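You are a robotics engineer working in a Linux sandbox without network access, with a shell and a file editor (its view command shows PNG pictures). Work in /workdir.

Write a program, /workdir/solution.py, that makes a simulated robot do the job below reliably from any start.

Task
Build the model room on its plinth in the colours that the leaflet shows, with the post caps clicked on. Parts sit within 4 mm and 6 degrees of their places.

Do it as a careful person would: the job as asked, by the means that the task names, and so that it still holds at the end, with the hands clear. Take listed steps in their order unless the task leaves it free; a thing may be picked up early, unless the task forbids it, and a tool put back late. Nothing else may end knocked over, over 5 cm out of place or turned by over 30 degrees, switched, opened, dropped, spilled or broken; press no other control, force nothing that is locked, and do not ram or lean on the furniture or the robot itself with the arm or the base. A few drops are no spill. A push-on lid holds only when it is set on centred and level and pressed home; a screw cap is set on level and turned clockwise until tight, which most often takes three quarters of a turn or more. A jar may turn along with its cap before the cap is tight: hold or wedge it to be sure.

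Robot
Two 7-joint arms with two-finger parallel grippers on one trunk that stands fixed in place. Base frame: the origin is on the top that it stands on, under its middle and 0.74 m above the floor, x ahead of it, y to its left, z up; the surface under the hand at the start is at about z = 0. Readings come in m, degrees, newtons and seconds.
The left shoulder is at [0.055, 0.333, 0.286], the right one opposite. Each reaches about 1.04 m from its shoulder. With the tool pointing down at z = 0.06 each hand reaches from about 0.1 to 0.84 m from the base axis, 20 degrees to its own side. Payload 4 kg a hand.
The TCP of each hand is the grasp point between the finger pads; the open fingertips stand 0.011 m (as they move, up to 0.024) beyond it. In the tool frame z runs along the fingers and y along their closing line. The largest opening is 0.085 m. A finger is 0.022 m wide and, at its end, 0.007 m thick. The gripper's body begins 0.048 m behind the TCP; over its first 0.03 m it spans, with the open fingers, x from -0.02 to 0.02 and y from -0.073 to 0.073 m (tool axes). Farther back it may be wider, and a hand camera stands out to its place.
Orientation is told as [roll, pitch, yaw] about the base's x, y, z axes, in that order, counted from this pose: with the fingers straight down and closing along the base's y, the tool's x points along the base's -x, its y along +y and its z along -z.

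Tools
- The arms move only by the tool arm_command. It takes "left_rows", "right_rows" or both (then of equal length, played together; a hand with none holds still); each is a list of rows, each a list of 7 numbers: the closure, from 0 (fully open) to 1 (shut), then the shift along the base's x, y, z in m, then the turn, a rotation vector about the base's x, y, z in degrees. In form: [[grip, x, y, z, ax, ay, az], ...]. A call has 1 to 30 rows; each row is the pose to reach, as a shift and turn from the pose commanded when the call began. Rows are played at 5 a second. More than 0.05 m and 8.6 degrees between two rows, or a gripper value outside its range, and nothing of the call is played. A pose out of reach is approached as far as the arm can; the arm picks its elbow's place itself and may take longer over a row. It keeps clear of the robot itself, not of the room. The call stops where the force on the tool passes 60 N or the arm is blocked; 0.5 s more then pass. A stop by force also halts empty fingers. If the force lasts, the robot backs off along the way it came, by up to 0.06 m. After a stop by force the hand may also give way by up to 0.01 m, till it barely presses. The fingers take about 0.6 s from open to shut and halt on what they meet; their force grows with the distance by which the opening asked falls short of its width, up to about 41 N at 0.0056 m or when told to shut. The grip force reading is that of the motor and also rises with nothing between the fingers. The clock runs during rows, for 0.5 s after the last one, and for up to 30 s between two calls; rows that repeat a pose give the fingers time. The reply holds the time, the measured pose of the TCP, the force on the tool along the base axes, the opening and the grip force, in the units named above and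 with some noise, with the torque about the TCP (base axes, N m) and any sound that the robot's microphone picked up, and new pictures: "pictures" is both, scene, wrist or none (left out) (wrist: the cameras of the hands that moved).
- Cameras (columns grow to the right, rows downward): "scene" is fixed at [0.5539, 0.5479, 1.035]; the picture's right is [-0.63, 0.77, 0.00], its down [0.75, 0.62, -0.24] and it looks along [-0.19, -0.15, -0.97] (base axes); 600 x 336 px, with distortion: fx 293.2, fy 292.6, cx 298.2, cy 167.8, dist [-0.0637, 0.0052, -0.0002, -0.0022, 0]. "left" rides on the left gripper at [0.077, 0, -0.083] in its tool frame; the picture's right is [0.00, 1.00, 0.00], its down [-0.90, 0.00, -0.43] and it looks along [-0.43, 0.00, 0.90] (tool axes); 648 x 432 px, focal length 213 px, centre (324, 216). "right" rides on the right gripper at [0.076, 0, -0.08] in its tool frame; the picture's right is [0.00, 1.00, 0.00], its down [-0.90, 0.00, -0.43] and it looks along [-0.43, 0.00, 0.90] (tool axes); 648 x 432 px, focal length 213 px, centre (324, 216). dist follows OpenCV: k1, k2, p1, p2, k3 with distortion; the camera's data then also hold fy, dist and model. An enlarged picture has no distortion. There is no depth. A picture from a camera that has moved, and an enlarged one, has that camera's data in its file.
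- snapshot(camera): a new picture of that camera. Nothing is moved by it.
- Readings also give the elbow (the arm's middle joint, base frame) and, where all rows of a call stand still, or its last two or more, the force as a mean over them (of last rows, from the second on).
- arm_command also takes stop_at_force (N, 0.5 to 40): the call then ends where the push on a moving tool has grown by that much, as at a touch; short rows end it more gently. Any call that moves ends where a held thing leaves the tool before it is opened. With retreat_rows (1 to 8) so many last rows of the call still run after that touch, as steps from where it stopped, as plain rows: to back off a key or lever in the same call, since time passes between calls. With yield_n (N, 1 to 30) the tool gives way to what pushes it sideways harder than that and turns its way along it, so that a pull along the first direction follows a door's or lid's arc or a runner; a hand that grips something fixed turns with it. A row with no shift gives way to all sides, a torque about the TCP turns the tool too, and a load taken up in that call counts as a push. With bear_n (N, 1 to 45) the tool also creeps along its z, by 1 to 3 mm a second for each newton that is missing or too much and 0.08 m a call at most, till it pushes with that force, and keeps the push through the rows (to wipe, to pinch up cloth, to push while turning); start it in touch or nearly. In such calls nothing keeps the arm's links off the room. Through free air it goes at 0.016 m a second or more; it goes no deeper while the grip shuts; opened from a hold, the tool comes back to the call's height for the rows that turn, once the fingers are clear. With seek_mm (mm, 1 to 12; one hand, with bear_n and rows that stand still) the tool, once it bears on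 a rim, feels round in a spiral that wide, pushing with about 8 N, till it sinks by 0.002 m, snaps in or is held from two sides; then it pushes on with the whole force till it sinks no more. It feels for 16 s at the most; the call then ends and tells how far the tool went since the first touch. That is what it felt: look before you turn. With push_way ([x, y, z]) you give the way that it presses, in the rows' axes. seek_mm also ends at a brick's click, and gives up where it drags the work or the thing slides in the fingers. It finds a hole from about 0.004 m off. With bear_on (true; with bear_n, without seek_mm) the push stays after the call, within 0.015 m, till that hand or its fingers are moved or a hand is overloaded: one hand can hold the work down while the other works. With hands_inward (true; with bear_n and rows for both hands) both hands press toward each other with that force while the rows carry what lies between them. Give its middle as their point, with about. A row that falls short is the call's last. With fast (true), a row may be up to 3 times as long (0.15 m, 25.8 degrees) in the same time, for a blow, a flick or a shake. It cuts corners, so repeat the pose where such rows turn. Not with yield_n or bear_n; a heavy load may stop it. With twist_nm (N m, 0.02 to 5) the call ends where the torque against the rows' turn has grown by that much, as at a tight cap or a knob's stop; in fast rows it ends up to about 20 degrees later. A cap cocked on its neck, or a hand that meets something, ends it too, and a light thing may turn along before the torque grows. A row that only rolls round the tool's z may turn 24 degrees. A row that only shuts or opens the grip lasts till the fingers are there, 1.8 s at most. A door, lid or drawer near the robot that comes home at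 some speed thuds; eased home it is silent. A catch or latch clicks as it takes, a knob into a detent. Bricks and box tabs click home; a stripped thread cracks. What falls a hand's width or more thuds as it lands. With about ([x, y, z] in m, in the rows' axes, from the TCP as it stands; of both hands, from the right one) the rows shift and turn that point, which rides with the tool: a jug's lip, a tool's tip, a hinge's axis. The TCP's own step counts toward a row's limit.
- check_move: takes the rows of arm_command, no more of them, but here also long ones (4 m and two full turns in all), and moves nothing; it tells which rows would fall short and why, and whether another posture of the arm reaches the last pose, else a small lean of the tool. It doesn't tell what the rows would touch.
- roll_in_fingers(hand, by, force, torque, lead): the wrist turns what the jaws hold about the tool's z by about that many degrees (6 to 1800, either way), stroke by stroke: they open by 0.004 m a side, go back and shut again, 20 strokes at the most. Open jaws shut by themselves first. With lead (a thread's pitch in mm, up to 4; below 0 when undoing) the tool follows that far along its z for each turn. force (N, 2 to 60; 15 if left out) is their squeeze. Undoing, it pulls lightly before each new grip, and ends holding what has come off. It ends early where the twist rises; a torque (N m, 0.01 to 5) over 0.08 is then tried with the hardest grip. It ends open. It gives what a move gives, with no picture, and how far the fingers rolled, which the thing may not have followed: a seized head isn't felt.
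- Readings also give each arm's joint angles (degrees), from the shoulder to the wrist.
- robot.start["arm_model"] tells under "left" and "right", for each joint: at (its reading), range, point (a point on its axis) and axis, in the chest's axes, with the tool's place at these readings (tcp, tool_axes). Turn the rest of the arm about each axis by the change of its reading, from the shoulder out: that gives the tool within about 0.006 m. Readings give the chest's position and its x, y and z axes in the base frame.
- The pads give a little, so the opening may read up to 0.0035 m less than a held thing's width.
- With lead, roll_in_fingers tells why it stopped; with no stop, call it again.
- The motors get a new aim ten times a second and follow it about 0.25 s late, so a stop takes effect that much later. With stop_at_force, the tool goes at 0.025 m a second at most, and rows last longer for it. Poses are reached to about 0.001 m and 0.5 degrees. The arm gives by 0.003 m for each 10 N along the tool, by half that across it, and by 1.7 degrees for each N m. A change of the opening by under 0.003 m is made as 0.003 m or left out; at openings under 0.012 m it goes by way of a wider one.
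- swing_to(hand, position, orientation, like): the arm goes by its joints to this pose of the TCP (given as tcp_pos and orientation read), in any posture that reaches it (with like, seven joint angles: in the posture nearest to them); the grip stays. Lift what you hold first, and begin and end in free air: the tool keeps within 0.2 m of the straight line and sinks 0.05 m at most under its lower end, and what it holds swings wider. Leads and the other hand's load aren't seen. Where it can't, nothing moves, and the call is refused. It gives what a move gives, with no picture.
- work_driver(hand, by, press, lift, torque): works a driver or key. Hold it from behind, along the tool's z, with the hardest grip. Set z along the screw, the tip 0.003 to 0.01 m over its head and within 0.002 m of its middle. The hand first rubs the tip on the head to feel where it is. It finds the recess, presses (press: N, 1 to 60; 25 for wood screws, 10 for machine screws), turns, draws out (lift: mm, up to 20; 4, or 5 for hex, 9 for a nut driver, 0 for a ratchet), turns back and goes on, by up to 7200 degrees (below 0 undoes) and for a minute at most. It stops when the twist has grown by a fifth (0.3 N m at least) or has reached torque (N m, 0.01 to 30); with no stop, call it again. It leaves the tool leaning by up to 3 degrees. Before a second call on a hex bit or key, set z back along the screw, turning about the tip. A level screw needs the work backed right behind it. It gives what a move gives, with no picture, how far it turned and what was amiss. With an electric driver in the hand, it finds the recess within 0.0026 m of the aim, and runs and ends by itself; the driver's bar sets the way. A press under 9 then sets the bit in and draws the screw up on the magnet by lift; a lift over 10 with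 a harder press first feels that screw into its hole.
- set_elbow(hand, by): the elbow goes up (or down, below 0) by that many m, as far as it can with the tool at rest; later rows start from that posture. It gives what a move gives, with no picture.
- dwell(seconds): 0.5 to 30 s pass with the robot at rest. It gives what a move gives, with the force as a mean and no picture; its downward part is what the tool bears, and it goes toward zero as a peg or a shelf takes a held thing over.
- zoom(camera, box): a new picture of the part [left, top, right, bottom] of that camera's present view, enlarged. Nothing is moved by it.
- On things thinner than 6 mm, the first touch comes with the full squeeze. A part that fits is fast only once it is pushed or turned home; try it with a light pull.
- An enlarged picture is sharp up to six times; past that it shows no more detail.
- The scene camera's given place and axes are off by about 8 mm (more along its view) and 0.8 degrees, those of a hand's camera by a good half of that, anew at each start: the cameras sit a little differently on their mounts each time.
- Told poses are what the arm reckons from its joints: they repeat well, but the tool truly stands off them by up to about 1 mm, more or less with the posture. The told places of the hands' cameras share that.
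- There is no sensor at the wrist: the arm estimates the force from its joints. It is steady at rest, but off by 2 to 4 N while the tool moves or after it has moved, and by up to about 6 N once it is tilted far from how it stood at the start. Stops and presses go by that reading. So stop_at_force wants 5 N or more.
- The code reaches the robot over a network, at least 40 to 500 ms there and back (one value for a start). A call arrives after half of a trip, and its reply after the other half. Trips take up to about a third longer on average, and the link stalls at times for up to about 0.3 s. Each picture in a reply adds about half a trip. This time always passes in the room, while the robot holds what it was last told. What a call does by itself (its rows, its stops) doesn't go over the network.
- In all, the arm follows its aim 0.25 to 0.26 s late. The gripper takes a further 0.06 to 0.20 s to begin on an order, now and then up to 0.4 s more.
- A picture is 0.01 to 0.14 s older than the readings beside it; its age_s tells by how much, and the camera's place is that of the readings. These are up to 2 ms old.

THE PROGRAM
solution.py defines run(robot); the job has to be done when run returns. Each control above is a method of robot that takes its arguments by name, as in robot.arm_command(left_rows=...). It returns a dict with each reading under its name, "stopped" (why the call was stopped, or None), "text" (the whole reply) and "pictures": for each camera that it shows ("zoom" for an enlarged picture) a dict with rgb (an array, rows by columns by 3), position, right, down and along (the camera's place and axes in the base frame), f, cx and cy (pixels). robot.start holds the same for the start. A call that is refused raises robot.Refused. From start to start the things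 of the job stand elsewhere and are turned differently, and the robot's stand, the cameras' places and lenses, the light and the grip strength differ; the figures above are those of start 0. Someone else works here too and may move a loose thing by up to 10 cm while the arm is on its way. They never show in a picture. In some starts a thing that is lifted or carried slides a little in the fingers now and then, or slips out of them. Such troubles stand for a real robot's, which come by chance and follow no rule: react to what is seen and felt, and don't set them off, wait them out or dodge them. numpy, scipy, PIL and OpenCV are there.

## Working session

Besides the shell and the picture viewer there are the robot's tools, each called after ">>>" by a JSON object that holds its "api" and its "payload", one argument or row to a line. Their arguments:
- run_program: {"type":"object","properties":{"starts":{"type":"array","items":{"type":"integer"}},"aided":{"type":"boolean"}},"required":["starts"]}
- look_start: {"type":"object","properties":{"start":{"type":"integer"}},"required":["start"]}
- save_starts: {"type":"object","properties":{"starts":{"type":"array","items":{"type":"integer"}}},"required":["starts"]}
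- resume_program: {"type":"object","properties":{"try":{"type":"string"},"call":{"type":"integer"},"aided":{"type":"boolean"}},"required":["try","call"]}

Start 0 reads:
time: 0.0
left_tcp_pos: [0.211, 0.7812, 0.266]
left_orientation: [0.0, 0.0, 0.0]
left_wrist_force: [0.0, 0.0, 0.0]
left_wrist_torque: [0.0, 0.0, 0.0]
left_grip_width: 0.0851
left_grip_force: 0.1
left_joint angles: [-59.8, 24.9, 18.1, 83.1, -7.8, 73.3, -101.4]
left_elbow: [0.1451, 0.487, 0.667]
right_tcp_pos: [0.3742, 0.0369, 0.3298]
right_orientation: [0.0, 0.0, 0.0]
right_wrist_force: [0.0, 0.0, 0.0]
right_wrist_torque: [0.0, 0.0, 0.0]
right_grip_width: 0.0851
right_grip_force: 0.0
right_joint angles: [50.3, 23.8, 1.7, 71.9, -0.7, 84.3, 131.3]
right_elbow: [0.1729, -0.203, 0.671]
chest position: [0.0001, 0.0001, 0.2857]
chest axes: [[1.0, -0.0002, 0.0], [0.0002, 1.0, 0.0], [0.0, 0.0, 1.0]]
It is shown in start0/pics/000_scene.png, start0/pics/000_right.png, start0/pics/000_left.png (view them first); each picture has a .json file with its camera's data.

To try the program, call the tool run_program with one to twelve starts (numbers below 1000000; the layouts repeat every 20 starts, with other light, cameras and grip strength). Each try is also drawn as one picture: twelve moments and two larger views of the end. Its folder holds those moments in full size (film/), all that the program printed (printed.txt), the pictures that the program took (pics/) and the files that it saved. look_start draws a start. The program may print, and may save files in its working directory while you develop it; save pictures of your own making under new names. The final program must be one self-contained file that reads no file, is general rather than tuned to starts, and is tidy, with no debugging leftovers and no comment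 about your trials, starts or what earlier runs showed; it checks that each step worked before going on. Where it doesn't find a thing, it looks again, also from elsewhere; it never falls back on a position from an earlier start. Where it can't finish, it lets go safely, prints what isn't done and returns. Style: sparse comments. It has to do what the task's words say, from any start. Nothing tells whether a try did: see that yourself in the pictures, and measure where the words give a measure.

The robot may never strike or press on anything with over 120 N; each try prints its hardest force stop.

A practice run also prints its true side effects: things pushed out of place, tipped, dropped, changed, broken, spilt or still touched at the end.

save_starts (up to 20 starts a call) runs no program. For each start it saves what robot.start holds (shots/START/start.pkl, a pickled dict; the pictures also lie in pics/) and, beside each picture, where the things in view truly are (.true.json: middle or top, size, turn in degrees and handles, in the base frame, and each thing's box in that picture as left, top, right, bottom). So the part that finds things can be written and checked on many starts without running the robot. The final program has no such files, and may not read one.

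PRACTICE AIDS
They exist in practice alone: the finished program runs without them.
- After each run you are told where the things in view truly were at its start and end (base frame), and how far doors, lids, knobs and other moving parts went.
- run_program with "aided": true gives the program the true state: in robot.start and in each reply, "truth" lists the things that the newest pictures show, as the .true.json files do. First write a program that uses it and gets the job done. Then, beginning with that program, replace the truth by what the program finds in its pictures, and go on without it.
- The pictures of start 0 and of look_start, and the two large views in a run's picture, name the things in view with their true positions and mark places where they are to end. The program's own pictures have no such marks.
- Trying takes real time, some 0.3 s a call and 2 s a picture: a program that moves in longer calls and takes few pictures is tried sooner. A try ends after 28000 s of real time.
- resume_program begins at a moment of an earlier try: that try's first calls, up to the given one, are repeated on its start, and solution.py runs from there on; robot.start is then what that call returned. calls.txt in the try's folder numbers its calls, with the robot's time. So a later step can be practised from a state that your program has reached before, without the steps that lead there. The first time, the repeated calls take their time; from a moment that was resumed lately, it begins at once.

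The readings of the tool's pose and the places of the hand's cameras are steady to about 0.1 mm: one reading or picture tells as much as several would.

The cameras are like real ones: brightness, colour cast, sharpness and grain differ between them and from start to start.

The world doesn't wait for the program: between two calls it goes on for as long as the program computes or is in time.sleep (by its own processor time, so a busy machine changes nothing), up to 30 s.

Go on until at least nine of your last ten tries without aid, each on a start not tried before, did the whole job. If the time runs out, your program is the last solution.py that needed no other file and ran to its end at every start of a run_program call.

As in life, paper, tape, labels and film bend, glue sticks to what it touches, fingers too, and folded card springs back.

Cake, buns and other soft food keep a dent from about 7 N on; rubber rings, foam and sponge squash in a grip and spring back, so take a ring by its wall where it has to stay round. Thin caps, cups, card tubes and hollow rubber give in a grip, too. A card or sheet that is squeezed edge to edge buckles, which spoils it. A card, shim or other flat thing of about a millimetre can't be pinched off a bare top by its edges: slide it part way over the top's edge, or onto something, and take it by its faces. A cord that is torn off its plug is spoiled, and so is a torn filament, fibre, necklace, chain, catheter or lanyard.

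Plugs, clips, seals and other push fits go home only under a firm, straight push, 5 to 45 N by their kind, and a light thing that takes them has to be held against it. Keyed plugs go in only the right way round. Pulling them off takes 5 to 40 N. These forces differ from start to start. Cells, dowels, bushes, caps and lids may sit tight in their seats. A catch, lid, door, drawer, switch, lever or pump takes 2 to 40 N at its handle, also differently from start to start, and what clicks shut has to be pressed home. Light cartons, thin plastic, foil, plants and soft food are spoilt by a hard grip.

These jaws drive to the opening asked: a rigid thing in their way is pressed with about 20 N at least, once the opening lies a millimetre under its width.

```bash
cd /workdir; ls -laR . | head -50; cat start0/pics/*.json; nproc; free -g; python3 -c "import cv2, numpy, scipy, sys; print(sys.version, cv2.__version__, numpy.__version__, scipy.__version__)"
```

```text
.:
total 16
drwxr-xr-x  4 agent agent 4096 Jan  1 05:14 .
drwxr-xr-x 22 root  root  4096 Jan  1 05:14 ..
drwxr-xr-x  2 agent agent 4096 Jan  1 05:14 pics
drwxr-xr-x  3 agent agent 4096 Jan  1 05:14 start0

./pics:
total 8
drwxr-xr-x 2 agent agent 4096 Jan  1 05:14 .
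drwxr-xr-x 4 agent agent 4096 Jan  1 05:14 ..

./start0:
total 12
drwxr-xr-x 3 agent agent 4096 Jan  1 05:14 .
drwxr-xr-x 4 agent agent 4096 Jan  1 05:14 ..
drwxr-xr-x 2 agent agent 4096 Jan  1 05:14 pics

./start0/pics:
total 1032
drwxr-xr-x 2 agent agent   4096 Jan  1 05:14 .
drwxr-xr-x 3 agent agent   4096 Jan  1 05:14 ..
-rw-r--r-- 1 agent agent    190 Jan  1  1970 000_left.json
-rw-r--r-- 1 agent agent 342224 Jan  1  1970 000_left.png
-rw-r--r-- 1 agent agent    196 Jan  1  1970 000_right.json
-rw-r--r-- 1 agent agent 363798 Jan  1  1970 000_right.png
-rw-r--r-- 1 agent agent    277 Jan  1  1970 000_scene.json
-rw-r--r-- 1 agent agent 327363 Jan  1  1970 000_scene.png
{"position": [0.134, 0.7808, 0.3497], "right": [-0.0001, 1.0, -0.0], "down": [0.9022, 0.0001, 0.4313], "along": [0.4313, -0.0, -0.9022], "f": 213.1, "cx": 324.0, "cy": 216.0, "age_s": 0.017}{"position": [0.2993, 0.037, 0.4091], "right": [0.0005, 1.0, -0.0007], "down": [0.9021, -0.0001, 0.4316], "along": [0.4316, -0.0008, -0.9021], "f": 213.1, "cx": 324.0, "cy": 216.0, "age_s": 0.047}{"position": [0.5539, 0.5479, 1.035], "right": [-0.6342, 0.7732, 0.0], "down": [0.7506, 0.6156, -0.2401], "along": [-0.1856, -0.1523, -0.9707], "f": 293.2, "cx": 298.2, "cy": 167.8, "fy": 292.6, "dist": [-0.0637, 0.0052, -0.0002, -0.0022, 0], "model": "radial", "age_s": 0.103}2
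               total        used        free      shared  buff/cache   available
Mem:               3           0           3           0           0           3
Swap:              0           0           0
3.13.15 (main, Aug  5 2026, 12:25:43) [GCC 15.3.0] 4.12.0 2.3.5 1.16.1
```

View /workdir/start0/pics/000_scene.png

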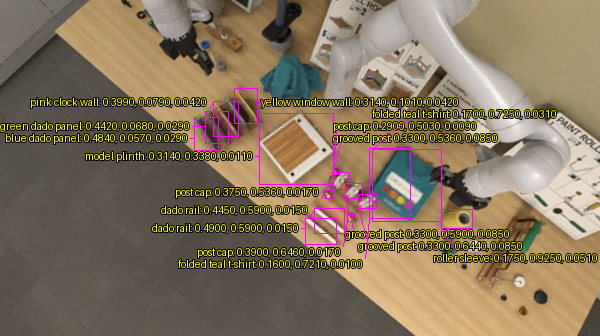

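View /workdir/start0/pics/000_right.png

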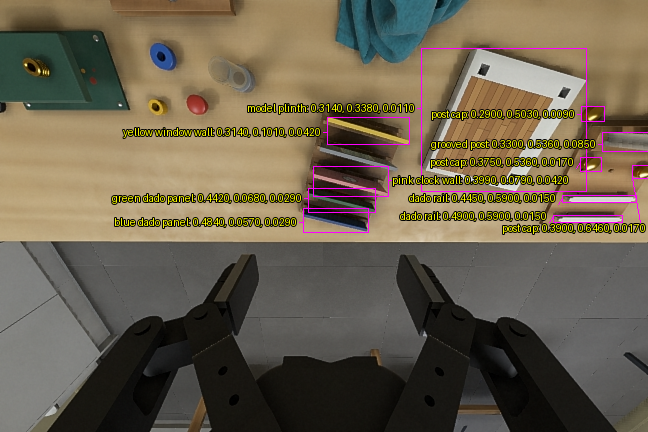

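View /workdir/start0/pics/000_left.png

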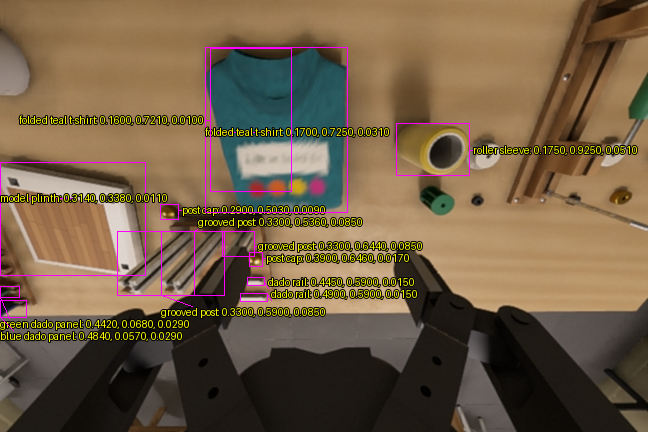

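>>> {"api": "save_starts", "payload": {
  "starts": [0,1,2,3,4,5,6,7,8,9,10,11,12,13,14,15,16,17,18,19]
}}

```text
shots/0: start.pkl, pics/000_scene.true.json, pics/000_right.true.json, pics/000_left.true.json
shots/1: start.pkl, pics/000_scene.true.json, pics/000_right.true.json, pics/000_left.true.json
shots/2: start.pkl, pics/000_scene.true.json, pics/000_right.true.json, pics/000_left.true.json
shots/3: start.pkl, pics/000_scene.true.json, pics/000_right.true.json, pics/000_left.true.json
shots/4: start.pkl, pics/000_scene.true.json, pics/000_right.true.json, pics/000_left.true.json
shots/5: start.pkl, pics/000_scene.true.json, pics/000_right.true.json, pics/000_left.true.json
shots/6: start.pkl, pics/000_scene.true.json, pics/000_right.true.json, pics/000_left.true.json
shots/7: start.pkl, pics/000_scene.true.json, pics/000_right.true.json, pics/000_left.true.json
shots/8: start.pkl, pics/000_scene.true.json, pics/000_right.true.json, pics/000_left.true.json
shots/9: start.pkl, pics/000_scene.true.json, pics/000_right.true.json, pics/000_left.true.json
shots/10: start.pkl, pics/000_scene.true.json, pics/000_right.true.json, pics/000_left.true.json
shots/11: start.pkl, pics/000_scene.true.json, pics/000_right.true.json, pics/000_left.true.json
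shots/12: start.pkl, pics/000_scene.true.json, pics/000_right.true.json, pics/000_left.true.json
shots/13: start.pkl, pics/000_scene.true.json, pics/000_right.true.json, pics/000_left.true.json
shots/14: start.pkl, pics/000_scene.true.json, pics/000_right.true.json, pics/000_left.true.json
shots/15: start.pkl, pics/000_scene.true.json, pics/000_right.true.json, pics/000_left.true.json
shots/16: start.pkl, pics/000_scene.true.json, pics/000_right.true.json, pics/000_left.true.json
shots/17: start.pkl, pics/000_scene.true.json, pics/000_right.true.json, pics/000_left.true.json
shots/18: start.pkl, pics/000_scene.true.json, pics/000_right.true.json, pics/000_left.true.json
shots/19: start.pkl, pics/000_scene.true.json, pics/000_right.true.json, pics/000_left.true.json
```

>>> {"api": "look_start", "payload": {
  "start": 1
}}

```text
time: 0.0
left_tcp_pos: [0.4209, 0.4644, 0.2762]
left_orientation: [-0.1, -0.1, 0.0]
left_wrist_force: [0.0, 0.0, 0.0]
left_wrist_torque: [0.0, 0.0, 0.0]
left_grip_width: 0.0853
left_grip_force: 0.0
left_joint angles: [6.8, 13.4, 34.5, 99.1, -8.1, 69.9, -150.3]
left_elbow: [0.1608, 0.324, 0.6939]
right_tcp_pos: [0.3722, 0.0594, 0.3129]
right_orientation: [0.0, -0.1, -0.1]
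right_wrist_force: [0.0, 0.0, 0.0]
right_wrist_torque: [0.0, 0.0, 0.0]
right_grip_width: 0.0853
right_grip_force: 0.0
right_joint angles: [51.0, 26.4, -0.2, 71.0, 0.2, 82.6, 128.7]
right_elbow: [0.1821, -0.188, 0.663]
chest position: [-0.0, 0.0001, 0.2858]
chest axes: [[1.0, 0.0004, 0.0], [-0.0004, 1.0, 0.0], [0.0, 0.0, 1.0]]
pictures: runs/002_start1/pics/000_scene.png, runs/002_start1/pics/000_right.png, runs/002_start1/pics/000_left.png
```

```bash
cd /workdir; ls -R shots/0 runs; python3 -c "
import json
for c in ['scene','right','left']:
    print(c); 
    d=json.load(open(f'shots/0/pics/000_{c}.true.json'))
    print(json.dumps(d,indent=None))
"; python3 -c "
import pickle
d=pickle.load(open('/workdir/shots/0/start.pkl','rb'))
for k,v in d.items():
    if k=='pictures':
        for c,p in v.items(): print(c,{a:(b if a!='rgb' else b.shape) for a,b in p.items()})
    else: print(k,':',v)
"
```

```text
runs:
002_start1

runs/002_start1:
pics

runs/002_start1/pics:
000_left.json
000_left.png
000_right.json
000_right.png
000_scene.json
000_scene.png

shots/0:
pics
start.pkl

shots/0/pics:
000_left.json
000_left.png
000_left.true.json
000_right.json
000_right.png
000_right.true.json
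000_scene.json
000_scene.png
000_scene.true.json
scene
{"time_s": 0.0, "things": [{"name": "model plinth", "centre": [0.314, 0.338, 0.011], "size": [0.19, 0.19, 0.022], "yaw": -12.0, "tilt": 0, "foot_top_z": [0.0, 0.022], "box": [259, 113, 333, 184]}, {"name": "grooved post", "centre": [0.33, 0.536, 0.085], "size": [0.022, 0.022, 0.152], "yaw": 90.0, "tilt": 0, "foot_top_z": [0.009, 0.161], "box": [333, 172, 348, 189]}, {"name": "grooved post", "centre": [0.33, 0.59, 0.085], "size": [0.022, 0.022, 0.152], "yaw": 90.0, "tilt": 0, "foot_top_z": [0.009, 0.161], "box": [345, 183, 362, 198]}, {"name": "grooved post", "centre": [0.33, 0.644, 0.085], "size": [0.022, 0.022, 0.152], "yaw": 90.0, "tilt": 0, "foot_top_z": [0.009, 0.161], "box": [358, 194, 376, 208]}, {"name": "green dado panel", "centre": [0.442, 0.068, 0.029], "size": [0.13, 0.006, 0.042], "yaw": 75.0, "tilt": 0, "foot_top_z": [0.008, 0.05], "box": [205, 111, 228, 143]}, {"name": "blue dado panel", "centre": [0.484, 0.057, 0.029], "size": [0.13, 0.006, 0.042], "yaw": 75.0, "tilt": 0, "foot_top_z": [0.008, 0.05], "box": [194, 117, 218, 150]}, {"name": "dado rail", "centre": [0.445, 0.59, 0.015], "size": [0.13, 0.012, 0.014], "yaw": 90.0, "tilt": 0, "foot_top_z": [0.008, 0.022], "box": [314, 208, 344, 233]}, {"name": "dado rail", "centre": [0.49, 0.59, 0.015], "size": [0.13, 0.012, 0.014], "yaw": 90.0, "tilt": 0, "foot_top_z": [0.008, 0.022], "box": [305, 218, 336, 244]}, {"name": "yellow window wall", "centre": [0.314, 0.101, 0.042], "size": [0.13, 0.006, 0.068], "yaw": 75.0, "tilt": 0, "foot_top_z": [0.008, 0.076], "box": [234, 88, 257, 123]}, {"name": "pink clock wall", "centre": [0.399, 0.079, 0.042], "size": [0.13, 0.006, 0.068], "yaw": 75.0, "tilt": 0, "foot_top_z": [0.008, 0.076], "box": [213, 101, 238, 136]},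 {"name": "post cap", "centre": [0.375, 0.536, 0.017], "size": [0.024, 0.024, 0.017], "yaw": -103.0, "tilt": 0, "foot_top_z": [0.008, 0.025], "box": [325, 190, 333, 198]}, {"name": "post cap", "centre": [0.29, 0.503, 0.009], "size": [0.024, 0.024, 0.017], "yaw": -59.0, "tilt": 0, "foot_top_z": [0.0, 0.017], "box": [333, 167, 339, 174]}, {"name": "post cap", "centre": [0.39, 0.646, 0.017], "size": [0.024, 0.024, 0.017], "yaw": 90.0, "tilt": 0, "foot_top_z": [0.008, 0.025], "box": [347, 214, 355, 221]}, {"name": "folded teal t-shirt", "centre": [0.17, 0.725, 0.031], "size": [0.189, 0.229, 0.021], "yaw": 91.0, "tilt": 0, "foot_top_z": [0.021, 0.042], "box": [372, 149, 441, 221]}, {"name": "roller sleeve", "centre": [0.175, 0.925, 0.051], "size": [0.056, 0.056, 0.102], "yaw": 90.0, "tilt": 0, "foot_top_z": [0.0, 0.102], "box": [441, 209, 472, 228]}, {"name": "folded teal t-shirt", "centre": [0.16, 0.721, 0.01], "size": [0.189, 0.229, 0.021], "yaw": 89.0, "tilt": 0, "foot_top_z": [-0.002, 0.022], "box": [369, 148, 410, 218]}]}
right
{"time_s": 0.0, "things": [{"name": "model plinth", "centre": [0.314, 0.338, 0.011], "size": [0.19, 0.19, 0.022], "yaw": -12.0, "tilt": 0, "foot_top_z": [0.0, 0.022], "box": [421, 48, 586, 191]}, {"name": "grooved post", "centre": [0.33, 0.536, 0.085], "size": [0.022, 0.022, 0.152], "yaw": 90.0, "tilt": 0, "foot_top_z": [0.009, 0.161], "box": [602, 132, 648, 151]}, {"name": "grooved post", "centre": [0.33, 0.59, 0.085], "size": [0.022, 0.022, 0.152], "yaw": 90.0, "tilt": 0, "foot_top_z": [0.009, 0.161]}, {"name": "grooved post", "centre": [0.33, 0.644, 0.085], "size": [0.022, 0.022, 0.152], "yaw": 90.0, "tilt": 0, "foot_top_z": [0.009, 0.161]}, {"name": "green dado panel", "centre": [0.442, 0.068, 0.029], "size": [0.13, 0.006, 0.042], "yaw": 75.0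, "tilt": 0, "foot_top_z": [0.008, 0.05], "box": [308, 188, 375, 212]}, {"name": "blue dado panel", "centre": [0.484, 0.057, 0.029], "size": [0.13, 0.006, 0.042], "yaw": 75.0, "tilt": 0, "foot_top_z": [0.008, 0.05], "box": [303, 208, 368, 232]}, {"name": "dado rail", "centre": [0.445, 0.59, 0.015], "size": [0.13, 0.012, 0.014], "yaw": 90.0, "tilt": 0, "foot_top_z": [0.008, 0.022], "box": [562, 195, 636, 202]}, {"name": "dado rail", "centre": [0.49, 0.59, 0.015], "size": [0.13, 0.012, 0.014], "yaw": 90.0, "tilt": 0, "foot_top_z": [0.008, 0.022], "box": [553, 215, 622, 222]}, {"name": "yellow window wall", "centre": [0.314, 0.101, 0.042], "size": [0.13, 0.006, 0.068], "yaw": 75.0, "tilt": 0, "foot_top_z": [0.008, 0.076], "box": [327, 117, 409, 144]}, {"name": "pink clock wall", "centre": [0.399, 0.079, 0.042], "size": [0.13, 0.006, 0.068], "yaw": 75.0, "tilt": 0, "foot_top_z": [0.008, 0.076], "box": [313, 166, 388, 196]}, {"name": "post cap", "centre": [0.375, 0.536, 0.017], "size": [0.024, 0.024, 0.017], "yaw": -103.0, "tilt": 0, "foot_top_z": [0.008, 0.025], "box": [580, 157, 601, 171]}, {"name": "post cap", "centre": [0.29, 0.503, 0.009], "size": [0.024, 0.024, 0.017], "yaw": -59.0, "tilt": 0, "foot_top_z": [0.0, 0.017], "box": [581, 106, 604, 121]}, {"name": "post cap", "centre": [0.39, 0.646, 0.017], "size": [0.024, 0.024, 0.017], "yaw": 90.0, "tilt": 0, "foot_top_z": [0.008, 0.025], "box": [632, 165, 648, 178]}, {"name": "folded teal t-shirt", "centre": [0.17, 0.725, 0.031], "size": [0.189, 0.229, 0.021], "yaw": 91.0, "tilt": 0, "foot_top_z": [0.021, 0.042]}, {"name": "roller sleeve", "centre": [0.175, 0.925, 0.051], "size": [0.056, 0.056, 0.102], "yaw": 90.0, "tilt": 0, "foot_top_z": [0.0, 0.102]}, {"name": "folded teal t-shirt", "centre": [0.16, 0.721, 0.01], "size":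 [0.189, 0.229, 0.021], "yaw": 89.0, "tilt": 0, "foot_top_z": [-0.002, 0.022]}]}
left
{"time_s": 0.0, "things": [{"name": "model plinth", "centre": [0.314, 0.338, 0.011], "size": [0.19, 0.19, 0.022], "yaw": -12.0, "tilt": 0, "foot_top_z": [0.0, 0.022], "box": [0, 162, 145, 275]}, {"name": "grooved post", "centre": [0.33, 0.536, 0.085], "size": [0.022, 0.022, 0.152], "yaw": 90.0, "tilt": 0, "foot_top_z": [0.009, 0.161], "box": [117, 231, 194, 295]}, {"name": "grooved post", "centre": [0.33, 0.59, 0.085], "size": [0.022, 0.022, 0.152], "yaw": 90.0, "tilt": 0, "foot_top_z": [0.009, 0.161], "box": [161, 231, 224, 295]}, {"name": "grooved post", "centre": [0.33, 0.644, 0.085], "size": [0.022, 0.022, 0.152], "yaw": 90.0, "tilt": 0, "foot_top_z": [0.009, 0.161], "box": [222, 231, 254, 256]}, {"name": "green dado panel", "centre": [0.442, 0.068, 0.029], "size": [0.13, 0.006, 0.042], "yaw": 75.0, "tilt": 0, "foot_top_z": [0.008, 0.05], "box": [0, 286, 19, 297]}, {"name": "blue dado panel", "centre": [0.484, 0.057, 0.029], "size": [0.13, 0.006, 0.042], "yaw": 75.0, "tilt": 0, "foot_top_z": [0.008, 0.05], "box": [0, 300, 26, 317]}, {"name": "dado rail", "centre": [0.445, 0.59, 0.015], "size": [0.13, 0.012, 0.014], "yaw": 90.0, "tilt": 0, "foot_top_z": [0.008, 0.022], "box": [247, 277, 264, 285]}, {"name": "dado rail", "centre": [0.49, 0.59, 0.015], "size": [0.13, 0.012, 0.014], "yaw": 90.0, "tilt": 0, "foot_top_z": [0.008, 0.022], "box": [240, 293, 267, 301]}, {"name": "yellow window wall", "centre": [0.314, 0.101, 0.042], "size": [0.13, 0.006, 0.068], "yaw": 75.0, "tilt": 0, "foot_top_z": [0.008, 0.076]}, {"name": "pink clock wall", "centre": [0.399, 0.079, 0.042], "size": [0.13, 0.006, 0.068], "yaw": 75.0, "tilt": 0, "foot_top_z": [0.008, 0.076]}, {"name": "post cap", "centre": [0.375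, 0.536, 0.017], "size": [0.024, 0.024, 0.017], "yaw": -103.0, "tilt": 0, "foot_top_z": [0.008, 0.025]}, {"name": "post cap", "centre": [0.29, 0.503, 0.009], "size": [0.024, 0.024, 0.017], "yaw": -59.0, "tilt": 0, "foot_top_z": [0.0, 0.017], "box": [160, 204, 178, 219]}, {"name": "post cap", "centre": [0.39, 0.646, 0.017], "size": [0.024, 0.024, 0.017], "yaw": 90.0, "tilt": 0, "foot_top_z": [0.008, 0.025], "box": [249, 252, 262, 266]}, {"name": "folded teal t-shirt", "centre": [0.17, 0.725, 0.031], "size": [0.189, 0.229, 0.021], "yaw": 91.0, "tilt": 0, "foot_top_z": [0.021, 0.042], "box": [205, 47, 347, 212]}, {"name": "roller sleeve", "centre": [0.175, 0.925, 0.051], "size": [0.056, 0.056, 0.102], "yaw": 90.0, "tilt": 0, "foot_top_z": [0.0, 0.102], "box": [396, 123, 469, 175]}, {"name": "folded teal t-shirt", "centre": [0.16, 0.721, 0.01], "size": [0.189, 0.229, 0.021], "yaw": 89.0, "tilt": 0, "foot_top_z": [-0.002, 0.022], "box": [210, 48, 291, 191]}]}
stopped : None
text : time: 0.0
left_tcp_pos: [0.211, 0.7812, 0.266]
left_orientation: [0.0, 0.0, 0.0]
left_wrist_force: [0.0, 0.0, 0.0]
left_wrist_torque: [0.0, 0.0, 0.0]
left_grip_width: 0.0851
left_grip_force: 0.1
left_joint angles: [-59.8, 24.9, 18.1, 83.1, -7.8, 73.3, -101.4]
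left_elbow: [0.1451, 0.487, 0.667]
right_tcp_pos: [0.3742, 0.0369, 0.3298]
right_orientation: [0.0, 0.0, 0.0]
right_wrist_force: [0.0, 0.0, 0.0]
right_wrist_torque: [0.0, 0.0, 0.0]
right_grip_width: 0.0851
right_grip_force: 0.0
right_joint angles: [50.3, 23.8, 1.7, 71.9, -0.7, 84.3, 131.3]
right_elbow: [0.1729, -0.203, 0.671]
chest position: [0.0001, 0.0001, 0.2857]
chest axes: [[1.0, -0.0002, 0.0], [0.0002, 1.0, 0.0], [0.0, 0.0, 1.0]]
time : 0.0
left_tcp_pos : [0.211, 0.7812, 0.266]
left_orientation : [0.0, 0.0, 0.0]
left_wrist_force : [0.0, 0.0, 0.0]
left_wrist_torque : [0.0, 0.0, 0.0]
left_grip_width : 0.0851
left_grip_force : 0.1
left_joint angles : [-59.8, 24.9, 18.1, 83.1, -7.8, 73.3, -101.4]
left_elbow : [0.1451, 0.487, 0.667]
right_tcp_pos : [0.3742, 0.0369, 0.3298]
right_orientation : [0.0, 0.0, 0.0]
right_wrist_force : [0.0, 0.0, 0.0]
right_wrist_torque : [0.0, 0.0, 0.0]
right_grip_width : 0.0851
right_grip_force : 0.0
right_joint angles : [50.3, 23.8, 1.7, 71.9, -0.7, 84.3, 131.3]
right_elbow : [0.1729, -0.203, 0.671]
chest position : [0.0001, 0.0001, 0.2857]
chest axes : [[1.0, -0.0002, 0.0], [0.0002, 1.0, 0.0], [0.0, 0.0, 1.0]]
scene {'position': array([0.5539, 0.5479, 1.035 ]), 'right': array([-0.6342,  0.7732,  0.    ]), 'down': array([ 0.7506,  0.6156, -0.2401]), 'along': array([-0.1856, -0.1523, -0.9707]), 'f': 293.2, 'cx': 298.2, 'cy': 167.8, 'fy': 292.6, 'dist': array([-0.0637,  0.0052, -0.0002, -0.0022,  0.    ]), 'model': 'radial', 'age_s': 0.103, 'rgb': (336, 600, 3)}
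right {'position': array([0.2993, 0.037 , 0.4091]), 'right': array([ 5.e-04,  1.e+00, -7.e-04]), 'down': array([ 9.021e-01, -1.000e-04,  4.316e-01]), 'along': array([ 4.316e-01, -8.000e-04, -9.021e-01]), 'f': 213.1, 'cx': 324.0, 'cy': 216.0, 'age_s': 0.047, 'rgb': (432, 648, 3)}
left {'position': array([0.134 , 0.7808, 0.3497]), 'right': array([-1.e-04,  1.e+00, -0.e+00]), 'down': array([9.022e-01, 1.000e-04, 4.313e-01]), 'along': array([ 0.4313, -0.    , -0.9022]), 'f': 213.1, 'cx': 324.0, 'cy': 216.0, 'age_s': 0.017, 'rgb': (432, 648, 3)}
arm_model : {'left': {'at': [-59.84, 24.88, 18.14, 83.09, -7.84, 73.27, -101.37], 'range': [[-175.0, 175.0], [-126.0, 126.0], [-175.0, 175.0], [2.0, 145.0], [-175.0, 175.0], [-117.0, 117.0], [-175.0, 175.0]], 'point': [[0.06, 0.33, -0.1283], [0.0554, 0.3327, 0.0], [0.0943, 0.4124, 0.1909], [0.1449, 0.4875, 0.3809], [0.1903, 0.6817, 0.3201], [0.2104, 0.7811, 0.2896], [0.2105, 0.7811, 0.1221]], 'axis': [[0.0, 0.0, -1.0], [-0.8646, 0.5024, 0.0], [0.2114, 0.3638, 0.9072], [-0.9636, 0.2332, 0.131], [0.1881, 0.939, -0.2878], [-0.9805, 0.1966, 0.0004], [-0.0003, 0.0002, -1.0]], 'slides': [False, False, False, False, False, False, False], 'tcp': [0.2104, 0.7812, -0.0199], 'tool_axes': [[-1.0, -0.0005, 0.0003], [-0.0005, 1.0, 0.0002], [-0.0003, 0.0002, -1.0]]}, 'right': {'at': [50.28, 23.82, 1.67, 71.92, -0.67, 84.27, 131.32], 'range': [[-175.0, 175.0], [-126.0, 126.0], [-175.0, 175.0], [2.0, 145.0], [-175.0, 175.0], [-117.0, 117.0], [-175.0, 175.0]], 'point': [[0.06, -0.33, -0.1283], [0.0641, -0.3334, 0.0], [0.1233, -0.2722, 0.1925], [0.1728, -0.2026, 0.3849], [0.305, -0.0426, 0.364], [0.3744, 0.0366, 0.3534], [0.3743, 0.0367, 0.186]], 'axis': [[0.0, 0.0, 1.0], [-0.7692, 0.639, 0.0], [-0.2581, -0.3106, -0.9148], [-0.7518, 0.6593, -0.0118], [-0.6569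, -0.7473, 0.0998], [-0.7511, 0.6602, -0.0001], [-0.0001, 0.0001, 1.0]], 'slides': [False, False, False, False, False, False, False], 'tcp': [0.3743, 0.0367, 0.0439], 'tool_axes': [[-1.0, -0.0001, -0.0001], [-0.0001, 1.0, -0.0001], [0.0001, -0.0001, -1.0]]}}
```

View /workdir/runs/002_start1/pics/000_scene.png

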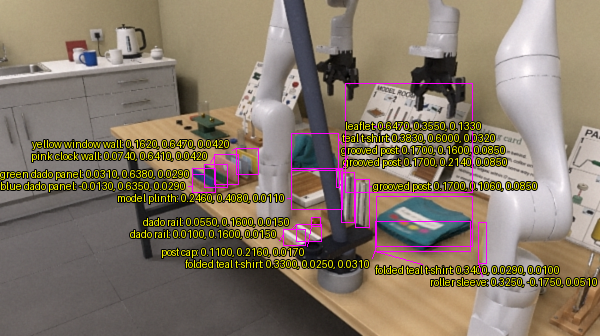

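View /workdir/runs/002_start1/pics/000_left.png

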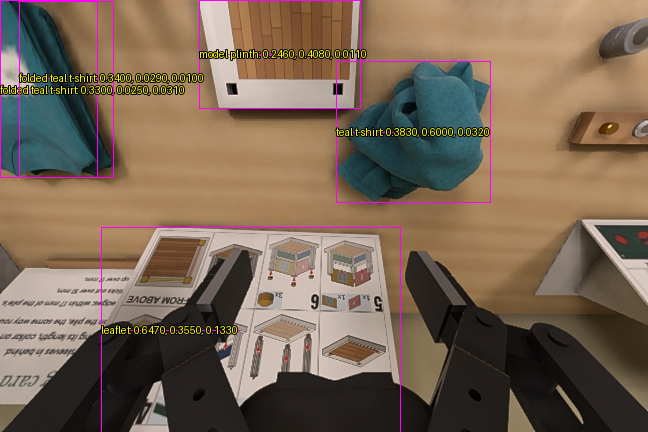

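```bash
cd /workdir; mkdir -p dev; cat > dev/mont.py <<'E'
import cv2, numpy as np, pickle
for cam in ['scene','left','right']:
  for part in range(2):
    ims=[]
    for s in range(part*10,part*10+10):
        d=pickle.load(open(f'shots/{s}/start.pkl','rb'))
        im=d['pictures'][cam]['rgb'][:,:,::-1].copy()
        im=cv2.resize(im,(600,336 if cam=='scene' else 400))
        cv2.putText(im,str(s),(5,25),0,0.9,(0,0,255),2)
        ims.append(im)
    ims+= [np.zeros_like(ims[0])]*2
    cv2.imwrite(f'dev/m_{cam}_{part}.png',np.vstack([np.hstack(ims[i*3:i*3+3]) for i in range(4)]))
E
python3 dev/mont.py
python3 - <<'E'
import json,pickle
import numpy as np
for s in range(20):
    d=pickle.load(open(f'/workdir/shots/{s}/start.pkl','rb'))
    print('=====',s,'L',d['left_tcp_pos'],'R',d['right_tcp_pos'],'chest',d['chest position'],'scene',d['pictures']['scene']['position'],d['pictures']['scene']['rgb'].shape,d['pictures']['left']['rgb'].shape,d['pictures']['left']['f'],d['pictures']['right']['f'], 'dist' in d['pictures']['left'])
    seen=set()
    for c in ['scene','left','right']:
        for t in json.load(open(f'/workdir/shots/{s}/pics/000_{c}.true.json'))['things']:
            k=(t['name'],tuple(t['centre']))
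            if k in seen or 'shirt' in t['name'] or 'sleeve' in t['name']: continue
            seen.add(k)
            if s<4: print('  ',t['name'],t['centre'],t['size'],t['yaw'],t['tilt'])
E
```

```text
===== 0 L [0.211, 0.7812, 0.266] R [0.3742, 0.0369, 0.3298] chest [0.0001, 0.0001, 0.2857] scene [0.5539 0.5479 1.035 ] (336, 600, 3) (432, 648, 3) 213.1 213.1 False
   model plinth [0.314, 0.338, 0.011] [0.19, 0.19, 0.022] -12.0 0
   grooved post [0.33, 0.536, 0.085] [0.022, 0.022, 0.152] 90.0 0
   grooved post [0.33, 0.59, 0.085] [0.022, 0.022, 0.152] 90.0 0
   grooved post [0.33, 0.644, 0.085] [0.022, 0.022, 0.152] 90.0 0
   green dado panel [0.442, 0.068, 0.029] [0.13, 0.006, 0.042] 75.0 0
   blue dado panel [0.484, 0.057, 0.029] [0.13, 0.006, 0.042] 75.0 0
   dado rail [0.445, 0.59, 0.015] [0.13, 0.012, 0.014] 90.0 0
   dado rail [0.49, 0.59, 0.015] [0.13, 0.012, 0.014] 90.0 0
   yellow window wall [0.314, 0.101, 0.042] [0.13, 0.006, 0.068] 75.0 0
   pink clock wall [0.399, 0.079, 0.042] [0.13, 0.006, 0.068] 75.0 0
   post cap [0.375, 0.536, 0.017] [0.024, 0.024, 0.017] -103.0 0
   post cap [0.29, 0.503, 0.009] [0.024, 0.024, 0.017] -59.0 0
   post cap [0.39, 0.646, 0.017] [0.024, 0.024, 0.017] 90.0 0
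===== 1 L [0.4209, 0.4644, 0.2762] R [0.3722, 0.0594, 0.3129] chest [-0.0, 0.0001, 0.2858] scene [-0.5413 -0.5438  0.5763] (336, 600, 3) (432, 648, 3) 213.1 213.1 False
   model plinth [0.246, 0.408, 0.011] [0.19, 0.19, 0.022] -180.0 0
   grooved post [0.17, 0.214, 0.085] [0.022, 0.022, 0.152] -90.0 0
   grooved post [0.17, 0.16, 0.085] [0.022, 0.022, 0.152] -90.0 0
   grooved post [0.17, 0.106, 0.085] [0.022, 0.022, 0.152] -90.0 0
   green dado panel [0.031, 0.638, 0.029] [0.13, 0.006, 0.042] -86.0 0
   blue dado panel [-0.013, 0.635, 0.029] [0.13, 0.006, 0.042] -86.0 0
   dado rail [0.055, 0.16, 0.015] [0.13, 0.012, 0.014] -90.0 0
   dado rail [0.01, 0.16, 0.015] [0.13, 0.012, 0.014] -90.0 0
   yellow window wall [0.162, 0.647, 0.042] [0.13, 0.006, 0.068] -86.0 0
   pink clock wall [0.074, 0.641, 0.042] [0.13, 0.006, 0.068] -86.0 0
   post cap [0.11, 0.216, 0.017] [0.024, 0.024, 0.017] -90.0 0
   leaflet [0.647, 0.355, 0.133] [0.42, 0.193, 0.265] -92.0 0
===== 2 L [0.3765, 0.5015, 0.3293] R [0.3729, 0.0503, 0.2864] chest [-0.0, 0.0001, 0.2859] scene [0.5667 1.1492 0.4469] (336, 600, 3) (432, 648, 3) 213.1 213.1 False
   model plinth [0.367, 0.347, 0.011] [0.19, 0.19, 0.022] 12.0 0
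   grooved post [0.28, 0.536, 0.085] [0.022, 0.022, 0.152] 90.0 0
   grooved post [0.28, 0.59, 0.085] [0.022, 0.022, 0.152] 90.0 0
   grooved post [0.28, 0.644, 0.085] [0.022, 0.022, 0.152] 90.0 0
   green dado panel [0.414, 0.063, 0.029] [0.13, 0.006, 0.042] 84.0 0
   blue dado panel [0.457, 0.058, 0.029] [0.13, 0.006, 0.042] 84.0 0
   dado rail [0.395, 0.59, 0.015] [0.13, 0.012, 0.014] 90.0 0
   dado rail [0.485, 0.57, 0.006] [0.13, 0.012, 0.014] 81.0 90
   yellow window wall [0.282, 0.077, 0.042] [0.13, 0.006, 0.068] 84.0 0
   pink clock wall [0.37, 0.068, 0.042] [0.13, 0.006, 0.068] 84.0 0
   post cap [0.357, 0.519, 0.017] [0.024, 0.024, 0.017] -91.0 0
   post cap [0.34, 0.59, 0.017] [0.024, 0.024, 0.017] 90.0 0
   post cap [0.458, 0.684, 0.009] [0.024, 0.024, 0.017] 87.0 0
   grey window wall [0.326, 0.072, 0.042] [0.13, 0.006, 0.068] 84.0 0
   wall panel rack [0.37, 0.068, 0.01] [0.15, 0.21, 0.02] 84.0 0
   post rack [0.355, 0.59, 0.014] [0.16, 0.21, 0.027] 90.0 0
===== 3 L [0.4752, 0.5831, 0.2627] R [0.3747, 0.0306, 0.2892] chest [-0.0, 0.0001, 0.2857] scene [ 0.615  -0.772   0.6806] (336, 600, 3) (432, 648, 3) 213.1 213.1 False
   model plinth [0.355, 0.353, 0.011] [0.19, 0.19, 0.022] 29.0 0
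   grooved post [0.28, 0.536, 0.085] [0.022, 0.022, 0.152] 90.0 0
   grooved post [0.28, 0.59, 0.085] [0.022, 0.022, 0.152] 90.0 0
   grooved post [0.28, 0.644, 0.085] [0.022, 0.022, 0.152] 90.0 0
   green dado panel [0.4, 0.077, 0.029] [0.13, 0.006, 0.042] 105.0 0
   blue dado panel [0.442, 0.088, 0.029] [0.13, 0.006, 0.042] 105.0 0
   dado rail [0.395, 0.59, 0.015] [0.13, 0.012, 0.014] 90.0 0
   dado rail [0.44, 0.59, 0.015] [0.13, 0.012, 0.014] 90.0 0
   yellow window wall [0.273, 0.042, 0.042] [0.13, 0.006, 0.068] 105.0 0
   pink clock wall [0.358, 0.065, 0.042] [0.13, 0.006, 0.068] 105.0 0
   post cap [0.34, 0.534, 0.017] [0.024, 0.024, 0.017] 90.0 0
   post cap [0.354, 0.58, 0.017] [0.024, 0.024, 0.017] 71.0 0
   post cap [0.357, 0.629, 0.017] [0.024, 0.024, 0.017] -132.0 0
   grey window wall [0.315, 0.054, 0.042] [0.13, 0.006, 0.068] 105.0 0
   wall panel rack [0.358, 0.065, 0.01] [0.15, 0.21, 0.02] 105.0 0
   post rack [0.355, 0.59, 0.014] [0.16, 0.21, 0.027] 90.0 0
===== 4 L [0.4268, 0.62, 0.2973] R [0.3759, 0.0176, 0.2581] chest [0.0001, 0.0001, 0.2857] scene [0.2993 1.1618 0.5529] (336, 600, 3) (432, 648, 3) 213.1 213.1 False
===== 5 L [0.3878, 0.4797, 0.3415] R [0.3691, 0.0711, 0.2871] chest [0.0, -0.0, 0.2857] scene [0.913  0.8834 0.4883] (336, 600, 3) (432, 648, 3) 213.1 213.1 False
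===== 6 L [0.3765, 0.5013, 0.3554] R [0.3726, 0.0535, 0.3427] chest [-0.0001, 0.0, 0.2858] scene [0.3867 1.2618 0.3186] (336, 600, 3) (432, 648, 3) 213.1 213.1 False
===== 7 L [0.4156, 0.6269, 0.2907] R [0.3745, 0.0361, 0.2719] chest [-0.0001, -0.0, 0.2857] scene [0.6851 1.0459 0.5457] (336, 600, 3) (432, 648, 3) 213.1 213.1 False
===== 8 L [0.4119, 0.6293, 0.3363] R [0.3761, 0.0107, 0.2493] chest [-0.0, 0.0001, 0.2859] scene [ 0.9097 -0.2389  0.3754] (336, 600, 3) (432, 648, 3) 213.1 213.1 False
===== 9 L [0.1684, 0.6622, 0.3192] R [0.3694, 0.072, 0.3167] chest [-0.0001, -0.0, 0.2857] scene [0.9384 1.3907 0.4091] (336, 600, 3) (432, 648, 3) 213.1 213.1 False
===== 10 L [0.5409, -0.0425, 0.3294] R [0.4161, -0.5577, 0.3312] chest [-0.0001, -0.0, 0.2858] scene [0.7739 0.384  0.4763] (336, 600, 3) (432, 648, 3) 213.1 213.1 False
===== 11 L [0.4181, 0.5834, 0.2702] R [0.3726, 0.0505, 0.3477] chest [0.0001, -0.0, 0.2859] scene [0.3327 1.1656 0.5008] (336, 600, 3) (432, 648, 3) 213.1 213.1 False
===== 12 L [0.4614, 0.6117, 0.2616] R [0.3748, 0.025, 0.3381] chest [-0.0001, 0.0001, 0.2858] scene [0.8059 1.7917 0.6926] (336, 600, 3) (432, 648, 3) 213.1 213.1 False
===== 13 L [0.4095, 0.4406, 0.3558] R [0.3755, 0.0278, 0.2464] chest [0.0001, 0.0001, 0.2857] scene [0.5892 1.1822 0.3769] (336, 600, 3) (432, 648, 3) 213.1 213.1 False
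===== 14 L [0.2082, 0.7814, 0.2985] R [0.3767, 0.0051, 0.3547] chest [-0.0001, 0.0001, 0.2857] scene [0.3712 0.1498 1.031 ] (336, 600, 3) (432, 648, 3) 213.1 213.1 False
===== 15 L [0.1709, 0.6624, 0.3136] R [0.3742, 0.0405, 0.2734] chest [0.0002, -0.0001, 0.2857] scene [ 0.8969 -0.2779  0.3664] (336, 600, 3) (432, 648, 3) 213.1 213.1 False
===== 16 L [0.4064, 0.5489, 0.2837] R [0.3754, 0.0205, 0.3379] chest [-0.0001, 0.0001, 0.2858] scene [ 0.462  -0.4648  0.5373] (336, 600, 3) (432, 648, 3) 213.1 213.1 False
===== 17 L [0.2069, 0.7817, 0.2966] R [0.3688, 0.0719, 0.2587] chest [0.0001, 0.0001, 0.286] scene [0.7547 1.4745 0.614 ] (336, 600, 3) (432, 648, 3) 213.1 213.1 False
===== 18 L [0.3992, 0.43, 0.3296] R [0.3734, 0.0477, 0.3488] chest [0.0001, -0.0, 0.2856] scene [0.6629 0.4825 1.3399] (336, 600, 3) (432, 648, 3) 213.1 213.1 False
===== 19 L [0.3959, 0.6012, 0.3526] R [0.3728, 0.0509, 0.3407] chest [-0.0001, -0.0, 0.2858] scene [0.5338 0.4289 1.3969] (336, 600, 3) (432, 648, 3) 213.1 213.1 False
```

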